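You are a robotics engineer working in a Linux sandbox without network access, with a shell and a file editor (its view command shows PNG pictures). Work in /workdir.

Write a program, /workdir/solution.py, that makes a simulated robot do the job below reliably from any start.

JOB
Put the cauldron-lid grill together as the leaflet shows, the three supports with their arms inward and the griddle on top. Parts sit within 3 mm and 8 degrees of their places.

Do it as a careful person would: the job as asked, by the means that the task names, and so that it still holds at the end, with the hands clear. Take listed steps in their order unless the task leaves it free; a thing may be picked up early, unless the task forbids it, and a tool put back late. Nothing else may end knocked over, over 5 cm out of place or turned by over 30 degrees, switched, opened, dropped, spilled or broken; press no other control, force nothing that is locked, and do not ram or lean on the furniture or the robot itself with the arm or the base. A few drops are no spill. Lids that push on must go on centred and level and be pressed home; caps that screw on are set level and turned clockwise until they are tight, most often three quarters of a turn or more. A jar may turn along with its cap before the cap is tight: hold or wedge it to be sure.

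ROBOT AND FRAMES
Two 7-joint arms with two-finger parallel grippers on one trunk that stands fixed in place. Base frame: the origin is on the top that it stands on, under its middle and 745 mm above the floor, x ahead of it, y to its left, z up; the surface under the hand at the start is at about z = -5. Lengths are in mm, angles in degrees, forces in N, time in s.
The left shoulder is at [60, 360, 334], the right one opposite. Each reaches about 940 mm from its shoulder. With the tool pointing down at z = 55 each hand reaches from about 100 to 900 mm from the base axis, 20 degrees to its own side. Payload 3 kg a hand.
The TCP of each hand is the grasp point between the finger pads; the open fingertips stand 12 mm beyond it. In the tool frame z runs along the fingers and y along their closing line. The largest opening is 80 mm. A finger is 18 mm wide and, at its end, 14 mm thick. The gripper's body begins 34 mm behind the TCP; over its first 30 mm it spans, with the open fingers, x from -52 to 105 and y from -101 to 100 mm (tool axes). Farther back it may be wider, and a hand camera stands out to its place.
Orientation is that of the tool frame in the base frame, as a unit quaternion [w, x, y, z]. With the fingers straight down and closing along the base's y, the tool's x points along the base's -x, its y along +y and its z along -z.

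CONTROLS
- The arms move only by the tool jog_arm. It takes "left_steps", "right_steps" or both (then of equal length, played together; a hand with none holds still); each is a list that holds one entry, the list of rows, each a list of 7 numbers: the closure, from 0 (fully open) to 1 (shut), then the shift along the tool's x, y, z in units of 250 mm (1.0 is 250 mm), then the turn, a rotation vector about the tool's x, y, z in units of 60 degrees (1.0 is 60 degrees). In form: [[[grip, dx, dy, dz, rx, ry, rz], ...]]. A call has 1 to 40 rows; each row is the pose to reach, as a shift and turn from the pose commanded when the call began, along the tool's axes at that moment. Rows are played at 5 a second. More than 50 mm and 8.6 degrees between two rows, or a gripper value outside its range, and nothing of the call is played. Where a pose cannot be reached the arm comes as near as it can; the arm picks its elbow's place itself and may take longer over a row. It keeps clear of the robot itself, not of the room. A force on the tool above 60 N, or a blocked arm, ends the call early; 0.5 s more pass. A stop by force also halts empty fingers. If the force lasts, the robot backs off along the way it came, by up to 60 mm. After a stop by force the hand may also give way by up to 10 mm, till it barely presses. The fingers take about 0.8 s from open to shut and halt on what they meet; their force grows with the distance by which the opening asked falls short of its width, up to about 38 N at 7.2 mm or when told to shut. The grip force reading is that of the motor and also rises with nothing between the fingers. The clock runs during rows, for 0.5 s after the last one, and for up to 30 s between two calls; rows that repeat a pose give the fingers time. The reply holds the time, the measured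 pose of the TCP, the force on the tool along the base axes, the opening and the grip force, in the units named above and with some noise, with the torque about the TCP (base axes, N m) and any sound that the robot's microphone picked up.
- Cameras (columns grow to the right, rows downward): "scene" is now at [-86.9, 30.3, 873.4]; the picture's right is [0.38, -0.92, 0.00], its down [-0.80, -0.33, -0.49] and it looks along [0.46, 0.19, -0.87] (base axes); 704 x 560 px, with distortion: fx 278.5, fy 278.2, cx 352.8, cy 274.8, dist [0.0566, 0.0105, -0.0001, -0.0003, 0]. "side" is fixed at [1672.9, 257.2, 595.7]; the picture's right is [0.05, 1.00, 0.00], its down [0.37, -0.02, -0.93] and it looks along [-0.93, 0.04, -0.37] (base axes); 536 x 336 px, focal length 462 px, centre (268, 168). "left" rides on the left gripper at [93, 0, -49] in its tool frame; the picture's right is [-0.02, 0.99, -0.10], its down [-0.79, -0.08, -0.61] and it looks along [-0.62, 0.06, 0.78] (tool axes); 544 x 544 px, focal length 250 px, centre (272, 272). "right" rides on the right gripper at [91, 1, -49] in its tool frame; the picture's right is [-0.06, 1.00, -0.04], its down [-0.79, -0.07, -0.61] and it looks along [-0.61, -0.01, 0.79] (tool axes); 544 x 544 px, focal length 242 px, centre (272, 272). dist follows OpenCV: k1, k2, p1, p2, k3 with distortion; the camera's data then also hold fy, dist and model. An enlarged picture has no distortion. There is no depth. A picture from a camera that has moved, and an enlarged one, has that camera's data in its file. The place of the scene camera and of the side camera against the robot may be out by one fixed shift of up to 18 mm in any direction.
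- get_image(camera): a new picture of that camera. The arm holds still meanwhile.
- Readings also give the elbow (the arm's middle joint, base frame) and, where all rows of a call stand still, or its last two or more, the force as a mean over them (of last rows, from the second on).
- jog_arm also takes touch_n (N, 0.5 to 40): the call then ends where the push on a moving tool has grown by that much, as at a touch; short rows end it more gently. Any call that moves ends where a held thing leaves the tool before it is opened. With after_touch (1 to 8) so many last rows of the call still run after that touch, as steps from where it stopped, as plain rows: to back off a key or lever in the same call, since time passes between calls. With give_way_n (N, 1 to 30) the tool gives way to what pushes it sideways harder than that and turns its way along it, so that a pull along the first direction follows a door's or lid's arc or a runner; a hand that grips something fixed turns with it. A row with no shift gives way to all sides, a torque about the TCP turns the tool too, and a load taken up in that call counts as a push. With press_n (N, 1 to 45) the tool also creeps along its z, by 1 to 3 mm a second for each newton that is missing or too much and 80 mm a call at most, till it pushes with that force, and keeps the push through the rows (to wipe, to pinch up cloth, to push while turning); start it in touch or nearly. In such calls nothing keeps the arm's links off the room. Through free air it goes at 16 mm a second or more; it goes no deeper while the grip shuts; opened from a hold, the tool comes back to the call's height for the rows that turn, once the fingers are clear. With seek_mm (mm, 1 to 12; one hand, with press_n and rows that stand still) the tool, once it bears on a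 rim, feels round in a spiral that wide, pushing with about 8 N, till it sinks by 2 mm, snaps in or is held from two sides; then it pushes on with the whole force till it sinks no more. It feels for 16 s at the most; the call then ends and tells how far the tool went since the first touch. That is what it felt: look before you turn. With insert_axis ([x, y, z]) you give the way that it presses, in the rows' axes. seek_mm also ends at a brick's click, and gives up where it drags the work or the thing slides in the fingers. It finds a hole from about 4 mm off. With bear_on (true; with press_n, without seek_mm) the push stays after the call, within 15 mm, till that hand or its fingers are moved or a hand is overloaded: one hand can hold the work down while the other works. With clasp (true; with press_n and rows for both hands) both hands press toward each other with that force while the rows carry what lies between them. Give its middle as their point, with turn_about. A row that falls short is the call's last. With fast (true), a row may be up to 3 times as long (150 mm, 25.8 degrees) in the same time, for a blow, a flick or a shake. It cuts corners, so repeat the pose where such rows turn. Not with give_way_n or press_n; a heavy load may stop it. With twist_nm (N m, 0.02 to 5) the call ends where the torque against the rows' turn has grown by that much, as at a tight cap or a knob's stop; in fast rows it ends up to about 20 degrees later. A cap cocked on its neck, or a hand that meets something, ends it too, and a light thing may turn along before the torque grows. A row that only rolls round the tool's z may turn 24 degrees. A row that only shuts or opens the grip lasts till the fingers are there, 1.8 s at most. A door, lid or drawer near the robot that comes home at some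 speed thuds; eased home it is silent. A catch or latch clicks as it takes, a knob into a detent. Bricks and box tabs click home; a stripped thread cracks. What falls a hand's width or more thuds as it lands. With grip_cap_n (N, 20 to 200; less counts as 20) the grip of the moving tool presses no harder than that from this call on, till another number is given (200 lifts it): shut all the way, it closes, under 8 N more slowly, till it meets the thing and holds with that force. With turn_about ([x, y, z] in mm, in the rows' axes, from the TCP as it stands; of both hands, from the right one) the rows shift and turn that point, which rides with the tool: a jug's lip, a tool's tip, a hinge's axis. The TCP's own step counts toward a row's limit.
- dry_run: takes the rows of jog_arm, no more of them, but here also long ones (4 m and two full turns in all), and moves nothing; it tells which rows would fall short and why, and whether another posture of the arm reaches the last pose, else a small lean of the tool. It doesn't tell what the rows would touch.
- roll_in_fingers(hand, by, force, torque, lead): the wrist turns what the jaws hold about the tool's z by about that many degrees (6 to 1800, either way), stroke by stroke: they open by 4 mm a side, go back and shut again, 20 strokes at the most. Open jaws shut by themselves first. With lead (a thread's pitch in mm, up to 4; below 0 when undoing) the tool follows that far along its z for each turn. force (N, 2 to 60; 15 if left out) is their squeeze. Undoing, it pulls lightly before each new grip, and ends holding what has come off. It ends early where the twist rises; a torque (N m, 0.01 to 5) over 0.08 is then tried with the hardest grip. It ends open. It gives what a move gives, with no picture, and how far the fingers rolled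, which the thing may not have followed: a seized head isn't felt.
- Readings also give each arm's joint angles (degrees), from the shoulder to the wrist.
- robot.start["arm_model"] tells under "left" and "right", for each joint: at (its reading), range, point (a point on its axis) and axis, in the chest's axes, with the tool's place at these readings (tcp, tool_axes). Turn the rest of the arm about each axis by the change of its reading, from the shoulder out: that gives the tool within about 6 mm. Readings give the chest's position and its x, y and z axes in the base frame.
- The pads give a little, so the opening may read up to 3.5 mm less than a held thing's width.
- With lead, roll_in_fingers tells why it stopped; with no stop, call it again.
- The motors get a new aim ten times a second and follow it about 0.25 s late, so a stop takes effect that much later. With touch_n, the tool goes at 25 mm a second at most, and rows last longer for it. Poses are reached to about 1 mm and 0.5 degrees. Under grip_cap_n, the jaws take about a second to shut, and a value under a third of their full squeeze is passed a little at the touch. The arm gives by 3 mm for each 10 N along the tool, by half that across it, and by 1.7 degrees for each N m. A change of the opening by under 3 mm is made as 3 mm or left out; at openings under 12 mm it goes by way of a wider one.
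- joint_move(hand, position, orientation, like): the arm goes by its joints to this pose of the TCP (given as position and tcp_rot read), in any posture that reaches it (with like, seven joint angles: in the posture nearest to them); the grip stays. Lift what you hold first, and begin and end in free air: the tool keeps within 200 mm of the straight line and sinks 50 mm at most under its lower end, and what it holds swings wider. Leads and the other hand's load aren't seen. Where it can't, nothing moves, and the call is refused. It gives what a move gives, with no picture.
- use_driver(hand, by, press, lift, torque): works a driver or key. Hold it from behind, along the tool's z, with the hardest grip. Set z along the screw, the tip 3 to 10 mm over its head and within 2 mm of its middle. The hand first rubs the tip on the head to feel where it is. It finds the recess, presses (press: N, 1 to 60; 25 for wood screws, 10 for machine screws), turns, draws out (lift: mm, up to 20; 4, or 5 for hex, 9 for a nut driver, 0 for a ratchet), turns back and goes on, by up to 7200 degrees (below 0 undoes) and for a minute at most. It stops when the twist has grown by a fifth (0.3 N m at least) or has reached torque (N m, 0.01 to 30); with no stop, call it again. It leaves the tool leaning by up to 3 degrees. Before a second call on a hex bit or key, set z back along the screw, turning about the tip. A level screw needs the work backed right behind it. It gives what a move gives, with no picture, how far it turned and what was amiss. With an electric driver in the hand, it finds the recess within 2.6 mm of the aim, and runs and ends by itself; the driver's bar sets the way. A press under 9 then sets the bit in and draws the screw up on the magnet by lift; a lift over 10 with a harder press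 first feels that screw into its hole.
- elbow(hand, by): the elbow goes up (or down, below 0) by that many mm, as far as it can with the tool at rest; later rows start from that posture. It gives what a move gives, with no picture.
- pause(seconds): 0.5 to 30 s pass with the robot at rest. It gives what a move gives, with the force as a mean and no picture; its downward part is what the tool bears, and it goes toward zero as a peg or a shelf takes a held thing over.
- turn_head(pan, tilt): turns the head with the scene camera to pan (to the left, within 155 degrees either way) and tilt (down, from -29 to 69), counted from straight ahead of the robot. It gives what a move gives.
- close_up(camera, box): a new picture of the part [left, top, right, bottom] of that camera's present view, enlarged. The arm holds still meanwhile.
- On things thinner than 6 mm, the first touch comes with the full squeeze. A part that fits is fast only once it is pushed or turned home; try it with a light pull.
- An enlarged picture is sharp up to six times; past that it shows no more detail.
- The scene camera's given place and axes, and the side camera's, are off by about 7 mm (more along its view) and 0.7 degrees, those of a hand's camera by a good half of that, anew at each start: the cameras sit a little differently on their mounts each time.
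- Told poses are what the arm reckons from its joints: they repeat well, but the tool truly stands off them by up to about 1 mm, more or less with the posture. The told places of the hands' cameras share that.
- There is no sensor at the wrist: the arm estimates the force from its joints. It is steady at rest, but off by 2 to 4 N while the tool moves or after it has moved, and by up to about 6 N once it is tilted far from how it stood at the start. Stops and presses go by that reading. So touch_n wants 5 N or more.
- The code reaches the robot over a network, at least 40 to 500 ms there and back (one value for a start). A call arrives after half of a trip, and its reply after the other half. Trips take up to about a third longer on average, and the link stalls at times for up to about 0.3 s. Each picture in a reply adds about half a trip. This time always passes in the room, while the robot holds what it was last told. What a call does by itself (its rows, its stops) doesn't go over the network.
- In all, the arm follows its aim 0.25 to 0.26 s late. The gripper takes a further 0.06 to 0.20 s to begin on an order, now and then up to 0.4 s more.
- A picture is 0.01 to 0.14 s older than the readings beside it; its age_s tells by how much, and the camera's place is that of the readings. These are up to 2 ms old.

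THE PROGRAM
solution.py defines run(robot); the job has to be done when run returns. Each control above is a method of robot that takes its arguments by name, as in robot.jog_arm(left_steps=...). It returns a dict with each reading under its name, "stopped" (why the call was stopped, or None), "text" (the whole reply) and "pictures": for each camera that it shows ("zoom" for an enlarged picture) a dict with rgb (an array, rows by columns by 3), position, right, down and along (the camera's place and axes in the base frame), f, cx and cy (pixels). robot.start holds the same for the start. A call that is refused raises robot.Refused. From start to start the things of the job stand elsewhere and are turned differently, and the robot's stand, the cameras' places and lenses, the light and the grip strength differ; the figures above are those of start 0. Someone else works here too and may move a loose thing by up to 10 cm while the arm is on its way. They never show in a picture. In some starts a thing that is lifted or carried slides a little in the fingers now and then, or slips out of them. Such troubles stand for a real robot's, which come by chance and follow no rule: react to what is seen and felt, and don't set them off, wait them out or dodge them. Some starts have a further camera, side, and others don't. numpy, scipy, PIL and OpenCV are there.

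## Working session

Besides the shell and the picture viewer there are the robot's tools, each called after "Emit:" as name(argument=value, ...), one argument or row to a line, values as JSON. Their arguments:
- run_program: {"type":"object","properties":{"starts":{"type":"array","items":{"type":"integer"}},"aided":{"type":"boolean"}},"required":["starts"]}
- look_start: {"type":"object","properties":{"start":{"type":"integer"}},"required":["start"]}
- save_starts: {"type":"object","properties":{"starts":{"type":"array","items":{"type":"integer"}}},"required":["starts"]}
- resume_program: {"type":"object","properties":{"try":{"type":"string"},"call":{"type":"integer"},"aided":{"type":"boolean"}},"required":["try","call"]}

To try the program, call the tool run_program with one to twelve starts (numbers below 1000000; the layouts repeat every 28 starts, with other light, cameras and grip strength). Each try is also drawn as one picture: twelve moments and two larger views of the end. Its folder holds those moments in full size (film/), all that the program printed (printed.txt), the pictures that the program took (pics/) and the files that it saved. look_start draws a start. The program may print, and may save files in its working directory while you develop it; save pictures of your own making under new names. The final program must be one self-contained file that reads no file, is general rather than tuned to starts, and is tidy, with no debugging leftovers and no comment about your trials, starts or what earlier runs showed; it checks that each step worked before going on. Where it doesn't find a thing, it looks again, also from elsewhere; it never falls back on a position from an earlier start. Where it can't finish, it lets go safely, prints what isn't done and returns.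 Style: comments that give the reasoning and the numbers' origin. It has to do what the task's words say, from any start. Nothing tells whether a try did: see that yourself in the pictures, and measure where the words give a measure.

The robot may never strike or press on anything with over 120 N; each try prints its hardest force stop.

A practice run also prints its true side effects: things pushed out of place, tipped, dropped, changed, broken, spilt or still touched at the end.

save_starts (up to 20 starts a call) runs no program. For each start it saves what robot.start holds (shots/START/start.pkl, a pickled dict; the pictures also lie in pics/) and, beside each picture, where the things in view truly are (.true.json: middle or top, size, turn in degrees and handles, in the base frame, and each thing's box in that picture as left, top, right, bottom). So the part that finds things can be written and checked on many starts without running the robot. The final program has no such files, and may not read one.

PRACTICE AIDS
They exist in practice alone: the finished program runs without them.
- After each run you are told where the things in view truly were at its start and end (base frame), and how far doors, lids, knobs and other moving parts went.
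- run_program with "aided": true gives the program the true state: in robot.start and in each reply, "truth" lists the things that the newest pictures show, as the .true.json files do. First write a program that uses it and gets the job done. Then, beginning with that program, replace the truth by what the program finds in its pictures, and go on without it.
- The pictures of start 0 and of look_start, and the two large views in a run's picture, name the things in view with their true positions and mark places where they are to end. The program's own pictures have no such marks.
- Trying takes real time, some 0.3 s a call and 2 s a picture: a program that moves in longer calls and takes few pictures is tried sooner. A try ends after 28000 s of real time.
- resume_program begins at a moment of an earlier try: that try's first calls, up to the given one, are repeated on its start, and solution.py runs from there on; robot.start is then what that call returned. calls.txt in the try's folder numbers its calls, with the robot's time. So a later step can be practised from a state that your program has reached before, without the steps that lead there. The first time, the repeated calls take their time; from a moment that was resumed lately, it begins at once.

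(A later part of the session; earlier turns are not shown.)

```bash
cd /workdir && cat src/50_arm.py src/55_calib.py src/60_plan.py
```

```text
# ------------------------------------------------------------------ the arms

class Setback(Exception):
    """A step did not work out; the job looks again and tries anew."""


FINGERS_DOWN = pose(turn=[0, 180, 0])  # the hand's camera is then on the side of -x
ROW_TIME = 0.2
TOUCH = 7  # N; the force reading is off by up to 4 N in motion
HIGH = 350  # a TCP this high clears the leaflet (270 mm) even where a joint move sags by 50


def downward(yaw, pitch=0, at=(0, 0, 0)):
    """A tool pose with the fingers down; pitch leans it so that its camera's side rises."""
    return pose(at) @ spin(yaw) @ FINGERS_DOWN @ pose(turn=[0, pitch, 0])


class Arm:
    def __init__(self, robot, side):
        self.robot, self.side = robot, side
        start, model = robot.start, robot.start["arm_model"][side]
        chest = pose(start["chest position"], np.transpose(start["chest axes"]))
        self.zero, self.limits = np.array(model["at"]), np.array(model["range"], float)
        self.pivots = apply(chest, model["point"])
        self.axes = unit(model["axis"]) @ chest[:3, :3].T
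        self.zero_tool = chest @ pose(model["tcp"], turn_vector(np.transpose(model["tool_axes"])))
        self.shoulder = self.pivots[0]
        self.outward = np.sign(self.shoulder[1])
        self.read(start)
        self.opening = float(np.clip(self.gap, 0, 80))
        self.wide = View.of(start["pictures"][side])
        self.mount = inv(self.tool) @ self.wide.camera  # as told
        self.mount_error = np.eye(4)  # as found by calibration
        self.parked = False

    def read(self, reply):
        w, x, y, z = reply[f"{self.side}_tcp_rot"]
        self.tool = pose(reply[f"{self.side}_position"], Rotation.from_quat([x, y, z, w]).as_matrix())
        self.joints = np.array(reply[f"{self.side}_joint angles"], float)
        self.gap = reply[f"{self.side}_finger_gap"]
        self.force = np.array(reply[f"{self.side}_ft_force"], float)
        self.stopped = reply["stopped"]

    # Kinematics, for many poses at once.

    def forward(self, joints):
        """The tool's poses, and the joints' places and axes."""
        m = np.tile(np.eye(4), (len(joints), 1, 1))
        pivots, axes = [], []
        for pivot, axis, angle in zip(self.pivots, self.axes, (joints - self.zero).T):
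            pivots.append(m[:, :3, :3] @ pivot + m[:, :3, 3])
            axes.append(m[:, :3, :3] @ axis)
            m[:, :3, :3] = m[:, :3, :3] @ turn_matrix(np.outer(angle, axis))
            m[:, :3, 3] = pivots[-1] - m[:, :3, :3] @ pivot
        return m @ self.zero_tool, np.stack(pivots, 1), np.stack(axes, 1)

    def solve(self, tools):
        """Joint angles with the elbow up, and how far they are from a limit (below 0: no reach)."""
        tools = np.array(tools)
        low, high = self.limits.T.copy()
        low[3] = 28  # the elbow is straight at 27 degrees
        joints = np.tile([0.0, 10, 0, 120, 0, 50, 0], (len(tools), 1))
        joints[:, 0] = heading((tools[:, :3, 3] - self.shoulder).T) * self.axes[0, 2]
        rest = inv(self.forward(joints)[0]) @ tools
        roll = np.arctan2(rest[:, 1, 0] - rest[:, 0, 1], rest[:, 0, 0] + rest[:, 1, 1])
        joints[:, 6] = np.degrees(roll) * (self.axes[6] @ self.zero_tool[:3, 2])
        for steps_left in range(30, 0, -1):
            now, pivots, axes = self.forward(joints)
            # 300 mm of shift weigh as much as a radian of turn.
            error = np.c_[(tools - now)[:, :3, 3] / 300, np.radians(turn_vector(tools @ inv(now)))]
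            rates = np.concatenate([np.cross(axes, now[:, None, :3, 3] - pivots) / 300, axes], 2)
            undo = rates @ inv(rates.transpose(0, 2, 1) @ rates + 1e-3 * np.eye(6))
            wish = np.zeros_like(joints)
            wish[:, 2] = -0.3 * np.radians(joints[:, 2]) * (steps_left > 5)
            left = error - np.einsum("nj,njk->nk", wish, rates)
            change = np.degrees(wish + np.einsum("njk,nk->nj", undo, left))
            joints += change * np.minimum(1, 25 / (abs(change).max(1, keepdims=True) + 1e-9))
            joints[:, :6] = np.clip(joints[:, :6], low[:6], high[:6])
        middle = self.limits[6].mean()
        joints[:, 6] = (joints[:, 6] - middle + 180) % 360 - 180 + middle
        margin = np.minimum(joints - low, high - joints).min(1)
        return joints, np.where(norm(error, axis=1) * 300 < 0.5, margin, -1)

    # Moves. Rows count from the measured pose, so each move also mends the last one's error.

    def rows(self, tools):
        rows, last = [], np.zeros(3)
        for tool in tools:
            step = inv(self.tool) @ tool
            turn = turn_vector(step)
            if norm(turn - last) > 180:  # past half a turn the vector flips over
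                turn -= 360 * unit(turn)
            rows.append([1 - self.opening / 80, *(step[:3, 3] / 250), *(turn / 60)])
            last = turn
        return {f"{self.side}_steps": [np.array(rows).tolist()]}

    def play(self, tools, **options):
        """Plays tool poses as rows; says whether they ran to their end."""
        for first in range(0, len(tools), 40):
            self.read(self.robot.jog_arm(**self.rows(tools[first:first + 40]), **options))
            if self.stopped:
                return False
        return True

    def line(self, goal, speed, **options):
        """Goes straight toward the goal at an even speed (mm/s); says whether nothing stopped it."""
        shift, turn = goal[:3, 3] - self.tool[:3, 3], turn_vector(goal @ inv(self.tool))
        count = int(max(norm(shift) / (speed * ROW_TIME), norm(turn) / 6)) + 1
        return self.play([moved(self.tool, shift * t, turn * t)
                          for t in np.arange(1, count + 1) / count], **options)

    def move(self, goal, speed=120, **options):
        """A straight move that has to arrive."""
        # After a push the robot's aim lies beyond the tool, and the next move is out by that much.
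        if self.line(goal, speed, **options) and norm((goal - self.tool)[:3, 3]) > 2.5:
            self.line(goal, speed, touch_n=TOUCH)
        self.expect(goal)

    def way_to(self, goal):
        """Poses along a straight line with a soft start and end, on which the wrist turns
        the way round that its limits allow."""
        joints = self.solve([goal])[0][0]
        start, shift = self.tool[:3, 3], goal[:3, 3] - self.tool[:3, 3]
        for count in itertools.count(int(norm(shift) / 28) + 2):
            ease = 0.5 - 0.5 * np.cos(np.linspace(0, np.pi, count + 1))[:, None]
            way = self.forward(self.joints + ease * (joints - self.joints))[0]
            if norm(turn_vector(way[1:] @ inv(way[:-1])), axis=1).max() < 7:
                break
        way[:, :3, 3] = start + ease * shift
        way[-1] = goal
        return way

    def reaches(self, goal, *further):
        """Whether the robot's own check passes these poses. It alone knows how near the
        arm may come to the rest of the robot."""
        way = self.way_to(goal)
        rows = self.rows([*way[1::len(way) // 10 + 1], goal, *further])
        return "fall short" not in self.robot.dry_run(**rows)["text"]

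    def glide(self, goal):
        """A long move that has to arrive."""
        if self.solve([goal])[1][0] < 0:
            raise Setback(f"the {self.side} hand can't reach there")
        way = self.way_to(goal)
        # A call turns less than half a turn, beyond which a rotation vector is ill-behaved.
        turned = np.cumsum(norm(turn_vector(way[1:] @ inv(way[:-1])), axis=1))
        leg = turned // (turned[-1] / (turned[-1] // 150 + 1) + 1e-6)
        for i in np.unique(leg):
            if not self.play(way[1:][leg == i]):
                break
        self.expect(goal)

    def expect(self, goal):
        miss = inv(goal) @ self.tool
        if self.stopped or norm(miss[:3, 3]) > 4 or norm(turn_vector(miss)) > 3:
            raise Setback(f"the {self.side} hand did not arrive ({self.stopped or 'it fell short'})")

    def lifted(self, tool, height):
        """The pose raised to the height at least; a stretched arm draws in on the way."""
        inward = unit((self.shoulder - tool[:3, 3]) * [1, 1, 0])
        goals = [moved(tool, UP * max(height - tool[2, 3], 0) + inward * d) for d in (0, 40, -40, 100)]
        return goals[np.argmax(self.solve(goals)[1] > 3)]

    def rise(self, height=HIGH):
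        if self.tool[2, 3] < height - 5:
            self.line(self.lifted(self.tool, height), 200)

    def swing(self, goal):
        """A joint move through free air. It also brings the elbow back up, which drifts during rows."""
        x, y, z, w = Rotation.from_matrix(goal[:3, :3]).as_quat().tolist()
        try:
            self.read(self.robot.joint_move(hand=self.side, position=goal[:3, 3].tolist(),
                                            orientation=[w, x, y, z], like=self.solve([goal])[0][0].tolist()))
        except self.robot.Refused:
            self.glide(goal)

    def travel(self, goal):
        """Takes the empty hand to the goal over the top of everything."""
        self.unpark()
        self.rise()
        self.swing(self.lifted(goal, HIGH))
        if goal[2, 3] < HIGH:
            self.move(goal, 200)

    def aloft(self, yaw):
        yaw *= self.outward
        return downward(yaw, at=self.shoulder * [1, 1, 0] + apply(spin(yaw), [520, 0, 600]))

    def park(self):
        """High up and then out to its own side, over the booths. There the arm is out of the
        scene camera's view, and its shoulder bulges least toward the other arm."""
        if not self.parked:
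            self.rise(450)
            self.swing(self.aloft(0))
            self.swing(self.aloft(95))
            self.parked = True

    def unpark(self):
        if self.parked:
            self.swing(self.aloft(0))
            self.parked = False

    def grip(self, opening):
        self.opening = float(np.clip(opening, 0, 80))
        self.play([self.tool])

    def eye(self, tool):
        """The camera's pose at a pose of the tool."""
        return tool @ self.mount @ self.mount_error

    def look(self, points, margin):
        """An enlarged picture of the points, with a margin (mm) round them."""
        seen = apply(inv(self.eye(self.tool)), points)
        pixels = self.wide.pixels(seen)
        pad = margin * self.wide.f / np.maximum(seen[:, 2:], 30)
        low = np.clip((pixels - pad).min(0), 0, self.wide.size)
        high = np.clip((pixels + pad).max(0), 0, self.wide.size)
        half = np.clip((high - low).max(), self.wide.size.min() / 6, self.wide.size.min() - 2) / 2
        middle = np.clip((low + high) / 2, half, self.wide.size - half)
        reply = self.robot.close_up(camera=self.side, box=[int(v) for v in (*middle - half, *middle + half)])
        view = View.of(reply["pictures"]["zoom"])
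        # The camera's pose is told with more digits than the tool's.
        self.tool = view.camera @ inv(self.mount)
        view.camera = self.eye(self.tool)
        return view.screen([(PALM, self.tool), (fingers(round(self.gap)), self.tool)])


def overview(robot):
    """One sharp picture of all that the arms can reach, pieced together from six enlargements."""
    robot.turn_head(pan=0, tilt=60)
    wide = View.of(robot.get_image(camera="scene")["pictures"]["scene"])
    f, centre, size = 1200.0, np.array([920.0, 520.0]), (1840, 1080)
    total, weights = np.zeros((size[1], size[0], 3), np.float32), np.full(size[::-1], 1e-6, np.float32)
    for middle in itertools.product((-0.48, 0, 0.48), (-0.2, 0.23)):  # as tangents of the view angle
        corners = np.clip((middle + np.outer([-1, 1], [0.3, 0.24])) * wide.f + wide.centre, 0, wide.size)
        reply = robot.close_up(camera="scene", box=[int(v) for v in corners.ravel()])
        tile = View.of(reply["pictures"]["zoom"])
        warp = np.c_[np.eye(2) * f / tile.f, centre - tile.centre * f / tile.f]
        fade = np.outer(*(np.minimum(np.arange(n), np.arange(n)[::-1]) for n in tile.size[::-1]))
        weight = cv2.warpAffine(fade.astype(np.float32), warp, size)
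        total += cv2.warpAffine(tile.rgb, warp, size) * weight[..., None]
        weights += weight
    return View((total / weights[..., None]).astype(np.uint8), wide.camera, f, centre)


def calibrate(arm, body):
    """Finds how the hand's camera truly sits, and the body's true place and size, from
    pictures of the body at several distances and turns of the wrist. Returns the body."""
    bearing, sightings = heading(body.place - arm.shoulder), []
    for turn, pitch, distance in ((0, 0, 390), (0, 0, 210), (90, 20, 300), (90, 0, 200), (180, 0, 210)):
        # The body lies 25 degrees off the fingers' line, where they don't hide it.
        aim = arm.mount[:3, 3] + apply(pose(turn=[0, -25, 0]), UP * distance)
        tool = downward(bearing - arm.outward * turn, pitch, body.place) @ pose(-aim)
        if arm.solve([tool])[1][0] < 3:
            continue
        (arm.glide if sightings else arm.travel)(tool)
        view = arm.look(body.points, 40)
        found, at = find_again(view, body, body.shape, 60)
        if found < 0.45:
            raise Setback(f"the {arm.side} hand's camera doesn't find the grill's body")
        at = refine(view, body.shape, at, [5, 5, 10, 1, 1, 1], (1, 0.7, 0.5, 0.35, 0.35))[1]
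        points, pixels, _ = view.edges(body.shape, at, 6.0)
        sightings.append((view, arm.tool @ arm.mount, points, pixels))
        body = Thing(GRILL, pose(at[:3, 3], [0, 0, heading(at[:, 0])]), body.scale)

    def misses(x):
        at, error = sized(moved(body.at, x[:3], x[3:6]), 1 + x[6] / 100), pose(x[7:10], x[10:])
        return np.concatenate([(view.pixels(apply(inv(told @ error) @ at, points)) - pixels).ravel()
                               / view.per_mm(body.place) for view, told, points, pixels in sightings])

    # The weak pull toward zero only matters if some of the poses were out of reach.
    x = least_squares(lambda x: np.r_[misses(x), 0.02 * x[7:]], np.zeros(13)).x
    if len(sightings) < 3 or misses(x).std() > 0.5:  # they agree to 0.1 mm while the body stays put
        raise Setback("the pictures of the grill's body don't agree")
    arm.mount_error = pose(x[7:10], x[10:])
    return Thing(GRILL, moved(body.at, x[:3], x[3:6]), body.scale * (1 + x[6] / 100))


# ------------------------------------------------------------------ planning a grasp

PITCHES = (0, 10, -10, 20, -20, 28, -28, 35, -35, 42, -42)


@dataclass
class Plan:
    arm: Arm
    grasp: np.ndarray  # the tool in the part's frame
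    width: float
    seat: np.ndarray  # the part's place in the body's frame
    cost: float

    @property
    def opening(self):
        return min(round(self.width) + 18, 80)


def grasps(thing):
    """(hold, tool pose in the part's frame) for all ways to take it."""
    for hold, pitch in itertools.product(thing.kind.holds, PITCHES):
        tool = downward(0, pitch) @ pose([0, 0, -PAD_MIDDLE])
        tips = apply(tool, [(x, 0, z) for x, z in FINGERTIP])[:, 2].min()
        point = thing.scale * np.array(hold.point)
        point[2] = max(point[2], thing.scale * hold.ledge + 1.0 - tips)
        for turn in hold.spins:
            yield hold, pose(point) @ spin(turn) @ tool


def strain(margin):
    """The cost of coming this near (degrees) to a joint's limit."""
    return np.where(margin < 2, np.inf, 0.3 * np.maximum(22 - margin, 0) ** 2)


def room(shape, at, obstacles):
    """The least distance from the shape to any of the obstacles, each (shape, pose); 30 at most."""
    points = apply(at, shape.points)
    low, high, least = points.min(0) - 30, points.max(0) + 30, 30.0
    for other, other_at in obstacles:
        points = apply(other_at, other.points)
        if (points.max(0) > low).all() and (points.min(0) < high).all():
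            least = min(least, gap_between(shape, at, other, other_at))
    return least


def crowding(tool, opening, obstacles, table):
    """The cost of how near the hand comes to other things on its way down to this pose."""
    jaws = fingers(opening)
    least = min(room(shape, moved(tool, UP * rise), obstacles) - spare
                for rise in (0, 25, 60) for shape, spare in ((jaws, 0), (HAND_REST, 3)))
    least = min(least, apply(tool, HAND_REST.points)[:, 2].min() - table - 2 * BOARD_HEIGHT)
    if least < 1 or apply(tool, jaws.points)[:, 2].min() < table:
        return np.inf
    return 0.6 * max(9 - least, 0) ** 2 + 0.2 * (30 - least)


def plans(thing, arm, body, seats, obstacles, table, failures):
    """The grasps with which the hand can both take the part and set it in a seat, the easiest first."""
    holds, tools = zip(*grasps(thing))
    tools, queue = np.array(tools), []
    picks, puts = thing.at @ tools, body.at @ np.array(seats)[:, None] @ tools
    lean = np.degrees(np.arccos(np.clip(-picks[:, 2, 2], -1, 1)) + np.arccos(np.clip(-tools[:, 2, 2], -1, 1))
                      + abs(np.arcsin(picks[:, 2, 1]))) / 2
    costs = lean + [hold.cost for hold in holds]
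    for failed in failures:  # another line for the fingers may do better
        near = norm(picks[:, :3, 3] - failed[:3, 3], axis=1) < 20
        costs += 40 * near * (picks[:, :3, 1] @ failed[:3, 1]) ** 4
    joints, margin = arm.solve(picks)
    margin = np.minimum(margin, arm.solve(pose(UP * 150) @ picks)[1])
    put_joints, put_margin = arm.solve(puts.reshape(-1, 4, 4))
    put_margin = np.minimum(put_margin, arm.solve(pose(UP * 130) @ puts.reshape(-1, 4, 4))[1])
    for i in np.flatnonzero(np.isfinite(strain(margin))):
        # A round part may go in at any turn: that of any grasp with the same lean.
        alike = [i] if thing.kind is SUPPORT else np.flatnonzero(norm(tools[:, 2] - tools[i, 2], axis=1) < 1e-6)
        for s, j in itertools.product(range(len(seats)), alike):
            n = s * len(tools) + j
            roll = abs(put_joints[n, 6] - joints[i, 6]) + abs(joints[i, 6] - arm.joints[6])
            heapq.heappush(queue, (costs[i] + strain(margin[i]) + strain(put_margin[n]) + 0.03 * roll, False, i, s, j))

    @functools.cache
    def crowded(i, s, opening):
        if gap_between(HAND_REST, tools[i], thing.shape, np.eye(4)) < 2:
            return np.inf
        return crowding(picks[i] if s is None else puts[s, i], opening, obstacles, table)

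    offered = set()
    while queue and np.isfinite(queue[0][0]):  # crowding is slow to tell, so only front runners get it
        cost, whole, i, s, j = heapq.heappop(queue)
        if i in offered:
            continue
        plan = Plan(arm, tools[i], thing.scale * holds[i].width, seats[s] @ tools[j] @ inv(tools[i]), cost)
        if whole:
            offered.add(i)
            yield plan
        else:
            cost += crowded(i, None, plan.opening) + crowded(j, s, plan.opening)
            heapq.heappush(queue, (cost, True, i, s, j))
```

```bash
cd /workdir && cat src/70_job.py dev/hooks.py dev/lib.py dev/t6.py dev/build.sh dev/ed.py dev/gm.py dev/t3.py
```

```text
# ------------------------------------------------------------------ the job

LEAST_LIKENESS = 0.5
# Where to try next (tool x and y, mm) after landing on a rim. The fits leave 0.5 mm a side,
# and the camera is surer across its view (y) than along it (x).
TRIALS = [(0, 0), (0, 0), (0.6, 0), (-0.6, 0), (0, 0.5), (0, -0.5), (1.2, 0), (-1.2, 0),
          (0.7, 0.7), (-0.7, -0.7), (0.7, -0.7), (-0.7, 0.7), (1.9, 0), (-1.9, 0)]


class Job:
    def __init__(self, robot):
        self.robot = robot
        self.arms = [Arm(robot, side) for side in ("left", "right")]
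        self.fixtures = [(MAST, np.eye(4))] + [(ARM_BASE, pose(arm.shoulder * [1, 1, 0])) for arm in self.arms]
        self.body = self.leaflet = None
        self.loose, self.placed = [], []
        self.failures = []  # tool poses of grasps that went wrong

    @property
    def table(self):
        return self.body.place[2] - DECK_HEIGHT * self.body.scale

    def obstacles(self, but=None):
        things = [self.body, self.leaflet, *self.loose, *self.placed]
        return self.fixtures + [(thing.shape, thing.at) for thing in things if thing and thing is not but]

    def assembly(self):
        """The body as it shows under the parts on it; they sit too loosely to measure it by."""
        back = inv(sized(self.body.at, self.body.scale))
        covers = [Cover(thing.kind.shape, back @ sized(thing.at, thing.scale)) for thing in self.placed]
        return Shape(BODY.solids + covers, BODY.lines, self.body.scale)

    def to_do(self):
        return STEPS[len(self.placed):]

    def clear_view(self, but=None):
        for arm in sorted(self.arms, key=lambda arm: arm.outward * arm.tool[1, 3]):
            if arm is not but:
                arm.park()

    # Looking.

    def get_bearings(self):
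        """Finds the body and calibrates both hands' cameras on it."""
        self.clear_view()
        body = find_body(overview(self.robot))
        if body is None:
            raise Setback("the grill's body is not in sight")
        for arm in self.arms:
            self.clear_view(but=arm)
            body = calibrate(arm, body)
        self.body = body

    def survey(self):
        """Finds all parts that are still to go on."""
        self.clear_view()
        view, body, shape = overview(self.robot), self.body, self.assembly()
        seen = refine(view, shape, find_again(view, body, shape, 40)[1], [15, 15, 15, 0.7, 0.7, 2])[1]
        view.camera = body.at @ inv(seen) @ view.camera
        view.screens = self.fixtures + [(thing.shape, thing.at) for thing in (body, *self.placed)]
        self.leaflet = self.leaflet or find_leaflet(view, body.place, self.table)
        middles = [body.place + [x, y, 0] for x, y in itertools.product(range(-480, 481, 240), repeat=2)
                   if np.hypot(x, y) < 600]
        wanted, self.loose = self.to_do(), []
        seen = [thing for kind in set(wanted) for thing in
                find_parts(view, kind, body.scale, resting_poses(kind, body.scale, self.table), middles, 120)]
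        for thing in sorted(seen, key=lambda thing: -thing.found):
            if (thing.kind in wanted and thing.found > LEAST_LIKENESS
                    and not any(same_spot(view, thing, other) for other in self.loose)):
                wanted.remove(thing.kind)
                self.loose.append(thing)

    def view_of(self, arm, points, margin, but=None):
        view = arm.look(points, margin)
        view.screens += self.obstacles(but)
        return view

    def sight(self, arm, thing, reaches):
        """Finds a loose part with the hand's camera: first where it was, then farther round."""
        for reach in reaches:
            view = self.view_of(arm, thing.points, reach, but=thing)
            poses = resting_poses(thing.kind, thing.scale, self.table) + [moved(thing.at, -thing.place * [1, 1, 0])]
            for seen in find_parts(view, thing.kind, thing.scale, poses, [thing.place], reach):
                others = [other for other in self.loose + self.placed if other is not thing]
                if seen.found > LEAST_LIKENESS and not any(same_spot(view, seen, other) for other in others):
                    thing.at = seen.at
                    return
        self.loose.remove(thing)
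        raise Setback(f"the {thing.kind.name} is no longer where it was")

    def move_body(self, at):
        for thing in self.placed:
            thing.at = at @ inv(self.body.at) @ thing.at
        self.body.at = at

    def sight_body(self, arm):
        body, shape = self.body, self.assembly()
        view = self.view_of(arm, body.points, 10, but=body)
        found, at = refine(view, shape, body.at, [3, 3, 1, 0.1, 0.1, 1])
        if found < 0.45:
            found, at = find_again(arm.look(body.points, 110), body, shape, 120)
        if found < 0.45:
            raise Setback("the grill's body is no longer where it was")
        self.move_body(at)

    def sight_held(self, arm, thing, held):
        """The part's pose in the tool frame. The pads fix it across them; along them it may slide and pivot."""
        sag = -unit(arm.tool[2, :3] * [1, 0, 1])
        for slides, pivots in (([0], [0]), (range(0, 29, 4), range(-24, 25, 8))):
            guesses = [pose(turn=[0, pivot, 0]) @ pose(sag * slide) @ held for slide in slides for pivot in pivots]
            view = arm.look(np.vstack([apply(arm.tool @ guess, thing.shape.points) for guess in guesses]), 6)
            found, at = best_of(fit_held(view, thing.shape, arm.tool, guess) for guess in guesses)
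            if found > 0.6:
                break
        if found < 0.35:
            raise Setback(f"the {thing.kind.name} doesn't show in the fingers")
        return inv(arm.tool) @ at

    # Handling.

    def seats(self, kind):
        """The free places for this kind of part, in the body's frame."""
        scale = self.body.scale
        if kind is not SUPPORT:
            return [pose(UP * kind.seat * scale)]
        seats = [pose(scale * socket[:3, 3], socket) for socket in SOCKETS]
        return [seat for seat in seats
                if all(norm(thing.place - (self.body.at @ seat)[:3, 3]) > 20 for thing in self.placed)]

    def plan(self, thing, arms):
        """The easiest plan that the robot's own check passes."""
        offers = heapq.merge(*(plans(thing, arm, self.body, self.seats(thing.kind), self.obstacles(but=thing),
                                     self.table, self.failures) for arm in arms), key=lambda plan: plan.cost)
        best = next(offers, None)
        if best is None:
            raise Setback(f"neither hand can take the {thing.kind.name} as it lies")
        arm = best.arm
        self.clear_view(but=arm)
        arm.unpark()
        for plan in itertools.islice((plan for plan in itertools.chain([best], offers) if plan.arm is arm), 40):
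            tool = thing.at @ plan.grasp
            if arm.reaches(moved(tool, UP * 150), *(moved(tool, shift) for shift in around(4, 60) + around(4, -2))):
                return plan
        return self.plan(thing, [other for other in arms if other is not arm])

    def carry_height(self, thing):
        """How far the part's foot has to be up to pass over everything else."""
        return 25 + max(other.points[:, 2].max() for other in (self.body, *self.loose, *self.placed)
                        if other is not thing)

    def check_grip(self, arm, thing, plan):
        if not plan.width - 6 < arm.gap < plan.width + 3:
            raise Setback(f"the {thing.kind.name} is not in the fingers")

    def pick(self, thing):
        plan = self.plan(thing, self.arms)
        arm = plan.arm
        self.clear_view(but=arm)
        arm.opening = 80
        arm.travel(moved(thing.at @ plan.grasp, UP * 150))
        self.sight(arm, thing, (30, 130))
        plan = self.plan(thing, [arm])
        arm.opening = plan.opening
        arm.glide(moved(thing.at @ plan.grasp, UP * 150))
        way = thing.at[:3, 2] if thing.kind is SUPPORT else UP
        arm.move(moved(thing.at @ plan.grasp, way * 60))
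        self.sight(arm, thing, (9,))
        tool = self.nearest_grasp(thing, plan, arm.tool)
        self.failures.append(tool)
        arm.move(moved(tool, way * 45))
        arm.move(tool, 25, touch_n=TOUCH)
        arm.grip(0)
        self.check_grip(arm, thing, plan)
        self.failures.pop()
        arm.move(moved(arm.tool, way * 25), 30)
        arm.move(moved(arm.tool, UP * max(self.carry_height(thing) - thing.place[2] - 25, 25)), 100)
        self.check_grip(arm, thing, plan)
        return plan

    def nearest_grasp(self, thing, plan, tool):
        """A round part's turn about its axis is free: take the one that suits the tool."""
        if thing.kind is not SUPPORT:
            thing.at = thing.at @ spin(heading((inv(thing.at) @ tool @ inv(plan.grasp))[:, 0]))
        return thing.at @ plan.grasp

    def lookout(self, arm, thing, held):
        """A tool pose near the present one from which the camera sees the body past the held part."""
        body, aside = self.body, -unit(arm.tool[:3, 0] * [1, 1, 0])
        marks = apply(body.at, body.shape.points)
        tools = [moved(arm.tool, aside * shift + UP * rise) for rise in (0, 50) for shift in range(0, 201, 25)]
        worth = np.where(arm.solve(tools)[1] > 5, 0.0, -np.inf)
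        for i, tool in enumerate(tools):
            arm.wide.camera, arm.wide.screens = arm.eye(tool), [(thing.shape, tool @ held)]
            worth[i] += min(arm.wide.shows(marks).mean(), 0.5) - norm((tool - arm.tool)[:3, 3]) / 2000
            if min(room(shape, at, self.obstacles(but=thing))
                   for shape, at in ((HAND_REST, tool), (thing.shape, tool @ held))) < 8:
                worth[i] -= 1
        return tools[np.argmax(worth)]

    def aim(self, arm, thing, seat):
        """The seat's pose, from a close picture of the pin or socket that leads to it."""
        guide = self.placed[1] if thing.kind in (RING, CAP) else self.body
        target = self.body.at @ seat
        if thing.kind in (PAN, GRIDDLE):  # they hide their seats, but have wide chamfers to find them by
            return target
        view = self.view_of(arm, apply(target, [UP * thing.kind.lead / 2]), 20 if thing.kind is SUPPORT else 40, but=guide)
        found, at = refine(view, guide.shape, guide.at, [1, 1, 0.1, 0.02, 0.02, 0.02], (1, 0.7, 0.5, 0.35, 0.25))
        if found < 0.3:
            raise Setback(f"the seat of the {thing.kind.name} is not where it was")
        if guide is self.body:
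            return at @ seat
        return pose([*at[:2, 3], target[2, 3]], target)

    def place(self, thing, plan):
        arm, held, lead = plan.arm, inv(plan.grasp), thing.kind.lead * thing.scale
        target = self.body.at @ plan.seat

        def over(height, offset=(0, 0)):
            across = unit(arm.tool[:3, 1] * [1, 1, 0])
            return moved(target, UP * height + offset[0] * np.cross(UP, across) + offset[1] * across) @ inv(held)

        def go(move, tool):
            move(tool)
            thing.at = arm.tool @ held
            self.check_grip(arm, thing, plan)

        high = max(self.carry_height(thing) - target[2, 3], lead + 25)
        held = self.sight_held(arm, thing, held)
        go(arm.move, moved(arm.tool, UP * (high - (arm.tool @ held - target)[2, 3])))
        go(arm.glide, over(high))
        go(arm.move, self.lookout(arm, thing, held))
        held = self.sight_held(arm, thing, held)
        thing.at = arm.tool @ held
        self.sight_body(arm)
        target = self.body.at @ plan.seat
        go(arm.move, over(high))
        for offset in TRIALS:
            go(arm.move, over(lead + (20 if thing.kind in (SUPPORT, PAN, GRIDDLE) else 50)))
            held = self.sight_held(arm, thing, held)
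            thing.at = arm.tool @ held
            target = self.aim(arm, thing, plan.seat)
            if thing.kind is not SUPPORT:
                target = target @ spin(heading((inv(target) @ thing.at)[:, 0]))
            for height in (8, 4, 2):
                arm.move(over(lead + height, offset), 40)
            if arm.line(over(lead - 4, offset), 8, touch_n=TOUCH):
                for _ in range(2):  # a brush on a chamfer also stops it
                    if (arm.tool @ held - target)[2, 3] > 1.5:
                        arm.line(over(-0.5, offset), 12, touch_n=TOUCH)
            self.check_grip(arm, thing, plan)
            if (arm.tool @ held - target)[2, 3] < 2:
                break
        else:
            raise Setback(f"the {thing.kind.name} doesn't go into its seat")
        arm.grip(plan.opening)
        thing.at = target
        arm.move(moved(arm.tool, UP * 45), 60)
        arm.opening = 80
        arm.move(moved(arm.tool, UP * 75))
        self.verify(arm, thing, target)

    def verify(self, arm, thing, target):
        view = self.view_of(arm, thing.points, 15, but=thing)
        found, thing.at = refine(view, thing.shape, target, [3, 3, 3, 3, 3, 3])
        miss = inv(target) @ thing.at
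        if found < 0.3 or norm(miss[:3, 3]) > 2.5 or angle_between(miss[:3, 2], UP) > 6:
            raise Setback(f"the {thing.kind.name} doesn't sit right")
        self.loose.remove(thing)
        self.placed.append(thing)

    def step(self):
        if self.body is None:
            return self.get_bearings()
        kind = self.to_do()[0]
        if not any(thing.kind is kind for thing in self.loose):
            self.survey()
        things = [thing for thing in self.loose if thing.kind is kind]
        if not things:
            raise Setback(f"the {kind.name} is not in sight")
        thing = min(things, key=lambda thing: norm(thing.place - self.body.place))
        self.place(thing, self.pick(thing))


def run(robot):
    job = Job(robot)
    setbacks = 0
    while job.to_do() and setbacks < 4:
        try:
            job.step()
        except (Setback, robot.Refused) as setback:
            print(setback)
            setbacks += 1
            for arm in job.arms:
                if not arm.parked:
                    arm.grip(80)
    job.clear_view()


# ======== dev hooks
import time as _time, pickle as _pickle, traceback as _tb, sys as _sys
np.set_printoptions(precision=2, suppress=True, linewidth=200)
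_T0=_time.time(); _N=[0]; _JOB=[None]
def _log(*a): print('[%4.0f]'%(_time.time()-_T0),*a)
def _pp(m): return '%s %s'%(m[:3,3].round(2),turn_vector(m).round(2))
def _save(view,items,label):
    im=view.rgb[:,:,::-1].copy()
    for shape,at in items:
        for p in view.edges(shape,at,2.0)[1]: cv2.circle(im,(int(round(p[0]*8)),int(round(p[1]*8))),6,(0,255,0),-1,cv2.LINE_AA,3)
    _N[0]+=1
    cv2.putText(im,'%d %s'%(_N[0],label),(5,22),0,.7,(255,255,0),2)
    cv2.imwrite('v%03d.jpg'%_N[0],im)
    sol=lambda sh:next((n for n,k in globals().items() if isinstance(k,Kind) and k.shape.solids is sh.solids or isinstance(k,Shape) and k.solids is sh.solids),'HAND')
    _pickle.dump(dict(png=cv2.imencode('.png',view.rgb)[1],cam=(view.camera,view.f,view.centre),label=label,items=[(sol(s),s.scale,a) for s,a in items],screens=[(sol(s),s.scale,a) for s,a in view.screens],gap=getattr(view,'gap',0)),open('v%03d.pkl'%_N[0],'wb'))
    return _N[0]
_fit=fit
def fit(sights,doubt,widths):
    x,found=_fit(sights,doubt,widths)
    f=_sys._getframe(1); name=f.f_code.co_name
    if name=='refine': name=f.f_back.f_code.co_name
    if not name.startswith(('find_','<','fit_held')):
        n=[_save(v,[(s,p(x))],'%s %.2f'%(name,found)) for v,s,p in sights]
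        _log('  fit',name,n,'found %.2f'%found,x)
    return x,found
_find_parts=find_parts
def find_parts(view,kind,*a,**k):
    r=_find_parts(view,kind,*a,**k)
    n=_save(view,[(t.shape,t.at) for t in r[:1]],kind.name+' %.2f'%(r[0].found if r else 0)) if view.size[0]<1000 else '-'
    _log('  find',kind.name,n,*['%.2f %s tilt %.0f;'%(t.found,t.place.round(1),angle_between(t.at[:3,2],UP)) for t in r[:4 if kind is SUPPORT else 2]])
    return r
def _wrap(cls,name,before=None,after=None):
    old=getattr(cls,name)
    def new(self,*a,**k):
        if before: before(self,*a,**k)
        r=old(self,*a,**k)
        if after: after(r,self,*a,**k)
        return r
    setattr(cls,name,new)
_wrap(Arm,'read',after=lambda r,arm,reply:setattr(arm,'text',reply.get('text','')))
_wrap(Arm,'reaches',after=lambda r,arm,*a:r or _log('   dry run fails',arm.side,_pp(a[-1])))
def _sound(arm): return ' '.join(l for l in arm.text.split('\n') if 'sound' in l or 'heard' in l)
def _played(r,arm,tools,**o):
    e=arm.tool[:3,3]-tools[-1][:3,3]
    _log('    %s n%d ->%s err %s rot %.1f gap %.1f F %s'%(arm.side[0],len(tools),tools[-1][:3,3].round(1),e.round(1),norm(turn_vector(inv(tools[-1])@arm.tool)),arm.gap,arm.force.round(0)),o or '',(arm.stopped or '')[:300].replace('the force on the tool changed by as much as was asked','TOUCH'),_sound(arm))
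_wrap(Arm,'play',after=_played)
_wrap(Arm,'look',after=lambda r,arm,*a,**k:setattr(r,'gap',arm.gap))
_wrap(Arm,'travel',after=lambda r,arm,*a:_log('   travel',arm.side,arm.joints.round()))
_wrap(Job,'plan',after=lambda r,j,t,*a,**k:_log(' plan',t.kind.name,r.arm.side,'cost %.1f width %.1f pitch %.0f yaw %.0f'%(r.cost,r.width,np.degrees(np.arcsin(r.grasp[2,0])),heading(-(t.at@r.grasp)[:,0])),'seat',_pp(r.seat)))
_wrap(Job,'step',before=lambda j:_log('STEP',j.to_do()[0].name))
_fh=fit_held; _FH=[]
def fit_held(view,shape,tool,held):
    r=_fh(view,shape,tool,held); _FH.append((r[0],view,shape,r[1])); return r
def _held(job,arm,thing,held,_old=Job.sight_held):
    _FH.clear()
    try: return _old(job,arm,thing,held)
    finally:
        f,v,s,a=max(_FH,key=lambda e:e[0])
        _log('  held',thing.kind.name,_save(v,[(s,a)],'held %.2f'%f),'first %.2f best %.2f'%(_FH[0][0],f),_pp(inv(arm.tool)@a@inv(held)))
Job.sight_held=_held
_overview=overview
_OV=[None]
def overview(robot):
    _OV[0]=_overview(robot); return _OV[0]
_wrap(Job,'survey',after=lambda r,j,*a:_log('survey',_save(_OV[0],[(t.shape,t.at) for t in [j.body,j.leaflet,*j.loose] if t],'survey'),[(t.kind.name,round(float(t.found),2)) for t in j.loose],'leaflet',bool(j.leaflet)))
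_calibrate=calibrate
def calibrate(arm,body):
    b=_calibrate(arm,body); _log('calibrated',arm.side,_pp(arm.mount_error),'body',_pp(b.at),'%.4f'%b.scale); return b
_si=Setback.__init__
def _sinit(self,*a):
    _si(self,*a); _log('SETBACK',*a)
Setback.__init__=_sinit
_run=run
def run(robot):
    try: _run(robot)
    except Exception: _tb.print_exc(file=_sys.stdout)
    _log('END')
    print('\n'*3000)
import sys,glob,pickle,time,re
sys.path.insert(0,'/workdir/dev')
for _f in sorted(glob.glob('/workdir/src/[1-9]*.py')):
    exec(compile(open(_f).read(),_f,'exec'))
from mont import mont
np.set_printoptions(precision=2,suppress=True,linewidth=160)
KINDS={k.name:k for k in STEPS}; KINDS['cauldron lid griddle']=GRIDDLE; KINDS['grill body']=GRILL
def mosaics(starts=None):
    fs=sorted(glob.glob('/workdir/runs/01[012]_start*/data.pkl'),key=lambda f:int(re.findall(r'start(\d+)',f)[0]))
    for f in fs:
        s=int(re.findall(r'start(\d+)',f)[0])
        if starts and s not in starts: continue
        d=pickle.load(open(f,'rb'))
        yield s,View(*d["view"]),d.get("truth0",d["truth"])
def draw(view,items,im=None,col=(0,255,0),up=1):
    if im is None: im=cv2.resize(view.rgb[:,:,::-1],None,fx=up,fy=up,interpolation=cv2.INTER_CUBIC)
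    for shape,at in items:
        _,px,_=view.edges(shape,at,2.0)
        for p in px: cv2.circle(im,tuple(int(round(((v+.5)*up-.5))) for v in p),0 if up<2 else 1,col,-1)
    return im
def corrected(v,truth):
    b=find_body(v); t=[t for t in truth if t['name']=='grill body'][0]
    k=t['size'][1]/208; table=t['foot_top_z'][0]
    c=apply(pose(t['centre'],[0,0,t['yaw']]),[0,4.2,0]); true=pose([c[0],c[1],table+50*k],[0,0,t['yaw']])
    f,seen=refine([v],BODY.scaled(k),b.at,[15,15,15,.7,.7,2],(4,3,2,1.5,1,.7))
    v.camera=true@inv(seen)@v.camera
    return true,k,table
def crop(view,pts,m=30,up=3):
    px=view.project(pts); lo=np.clip(px.min(0)-m,0,view.size).astype(int); hi=np.clip(px.max(0)+m,0,view.size).astype(int)
    w=View(view.rgb[lo[1]:hi[1],lo[0]:hi[0]],view.camera,view.f,view.centre-lo); w.screens=view.screens
    return w
def loadv(f):
    d=pickle.load(open(f,'rb')); v=View(cv2.imdecode(d['png'],1),*d['cam'])
    def sh(n,s):
        o=globals().get(n); o=o.shape if isinstance(o,Kind) else o
        return o.scaled(s) if o is not None else Shape([PALM,*fingers(round(d['gap'])).solids])
    v.screens=[(sh(n,s),a) for n,s,a in d['screens']]
    return v,[(sh(n,s),a) for n,s,a in d['items']],d['label']
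exec(open('/workdir/dev/lib.py').read())
class R: pass
def scene(s):
    r=R(); r.start=pickle.load(open('/workdir/shots/%d/start.pkl'%s,'rb')); r.start.setdefault('stopped',None)
    import json
    T={}
    for f in glob.glob('/workdir/shots/%d/**/*.true.json'%s,recursive=True):
        d=json.load(open(f)); d=d['things'] if isinstance(d,dict) else d
        for t in d: T[t['name'],tuple(t['centre'])]=t
    j=Job(r); T=list(T.values())
    t=[t for t in T if t['name']=='grill body'][0]
    k=t['size'][1]/208; table=t['foot_top_z'][0]
    c=apply(pose(t['centre'],[0,0,t['yaw']]),[0,4.2,0]); j.body=Thing(GRILL,pose([c[0],c[1],table+50*k],[0,0,t['yaw']]),k)
    for t in T:
        kind=KINDS.get(t['name'])
        if t['name']=='grill leaflet': j.leaflet=Thing(LEAFLET,pose([*t['centre'][:2],table],[0,0,t['yaw']+90])@pose([-t['size'][1]/2,0,0]),t['size'][0]/405)
        if not kind or kind is GRILL: continue
        if kind is SUPPORT: at=pose(t['centre'],[0,0,t['yaw']])@pose(turn=[0,-2.8,0])@pose([14.7*k,0,-50*k])
        else: at=pose([*t['centre'][:2],table+10.2*k])
        j.loose.append(Thing(kind,at,k))
    return j
if __name__=='__main__':
  for s in [int(a) for a in sys.argv[1:]]:
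    j=scene(s); t0=time.time(); print(s,end=': ')
    for kind in STEPS:
        ts=[t for t in j.loose if t.kind is kind]
        if not ts: print('?',end=' '); continue
        t=min(ts,key=lambda t:norm(t.place-j.body.place))
        try: p=j.plan(t,j.arms)
        except Setback as e: print('FAIL',kind.name,end=' '); continue
        print('%s %s c%.0f p%.0f%s;'%(kind.name[-4:],p.arm.side[0],p.cost,np.degrees(np.arcsin(p.grasp[2,0])),' X' if kind is SUPPORT and p.width>20 else ''),end=' ')
        j.loose.remove(t); t.at=j.body.at@p.seat; j.placed.append(t)
    print('%.0fs'%(time.time()-t0))
#!/bin/bash
cd /workdir; cat src/*.py > solution.py
[ "$1" = dev ] && cat dev/hooks.py >> solution.py
python3 -c "exec(open('/workdir/solution.py').read())"
def sub(f,a,b):
    s=open(f).read(); assert s.count(a)==1,(f,a,s.count(a)); open(f,'w').write(s.replace(a,b))
def between(f,a,b,new):
    s=open(f).read(); i=s.index(a); j=s.index(b,i+1) if b else len(s); open(f,'w').write(s[:i]+new+s[j:])
exec(open('/workdir/dev/lib.py').read())
# gm.py cols width run:n ... brightened montage with overlay
cols,w=int(sys.argv[1]),int(sys.argv[2]); ims=[]
for a in sys.argv[3:]:
    r,ns=a.split(':')
    for n in ns.split(','):
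        v,it,l=loadv('/workdir/runs/%s/v%03d.pkl'%(r,int(n)))
        im=(255*(v.rgb[:,:,::-1]/255.)**0.55).astype(np.uint8).copy()
        for s,at in it:
            for p in v.edges(s,at,3.0)[1]: cv2.circle(im,(int(p[0]*8),int(p[1]*8)),7,(0,255,0),-1,cv2.LINE_AA,3)
        cv2.putText(im,'%s %s %s'%(r[4:],n,l),(5,22),0,.7,(255,255,0),2)
        ims.append(cv2.resize(im,(w,w),interpolation=cv2.INTER_AREA))
while len(ims)%cols: ims.append(ims[0]*0)
cv2.imwrite('/tmp/m.png',np.vstack([np.hstack(ims[i:i+cols]) for i in range(0,len(ims),cols)]))
exec(open('/workdir/dev/lib.py').read())
import resource
cv2.setNumThreads(1)
starts=[int(a) for a in sys.argv[1:]]
for s,v,truth in mosaics(starts):
    t0=time.time(); b,k,table=corrected(v,truth); c=b[:3,3]
    print(s,'%.0fs'%(time.time()-t0),end=' '); t0=time.time()
    v.screen([(BODY.scaled(k),b),(MAST,np.eye(4)),(ARM_BASE,pose([60,360,0])),(ARM_BASE,pose([60,-360,0]))])
    mids=[c[:2]+[x,y] for x in range(-480,481,240) for y in range(-480,481,240) if np.hypot(x,y)<600]
    for kind in (GRIDDLE,PAN,SUPPORT,HEAD,RING,CAP):
        part=Thing(kind,np.eye(4),k)
        th=judge([v],part,laid_out(v,part,table,mids,120,12))
        T=[np.array(t['centre']) for t in truth if KINDS.get(t['name']) is kind]
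        out=[]
        for x in th[:len(T)+1]:
            P=x.shape.points; cc=apply(x.at,(P.min(0)+P.max(0))/2)
            d=min(norm(cc-t) for t in T)
            out.append('%.2f%s'%(x.found,'(%.0f)'%d if d<22 else 'X'))
        print('',kind.name[-3:],*out,end=';')
    print('%.0fs'%(time.time()-t0))
print(resource.getrusage(resource.RUSAGE_SELF).ru_maxrss/1e3)
```

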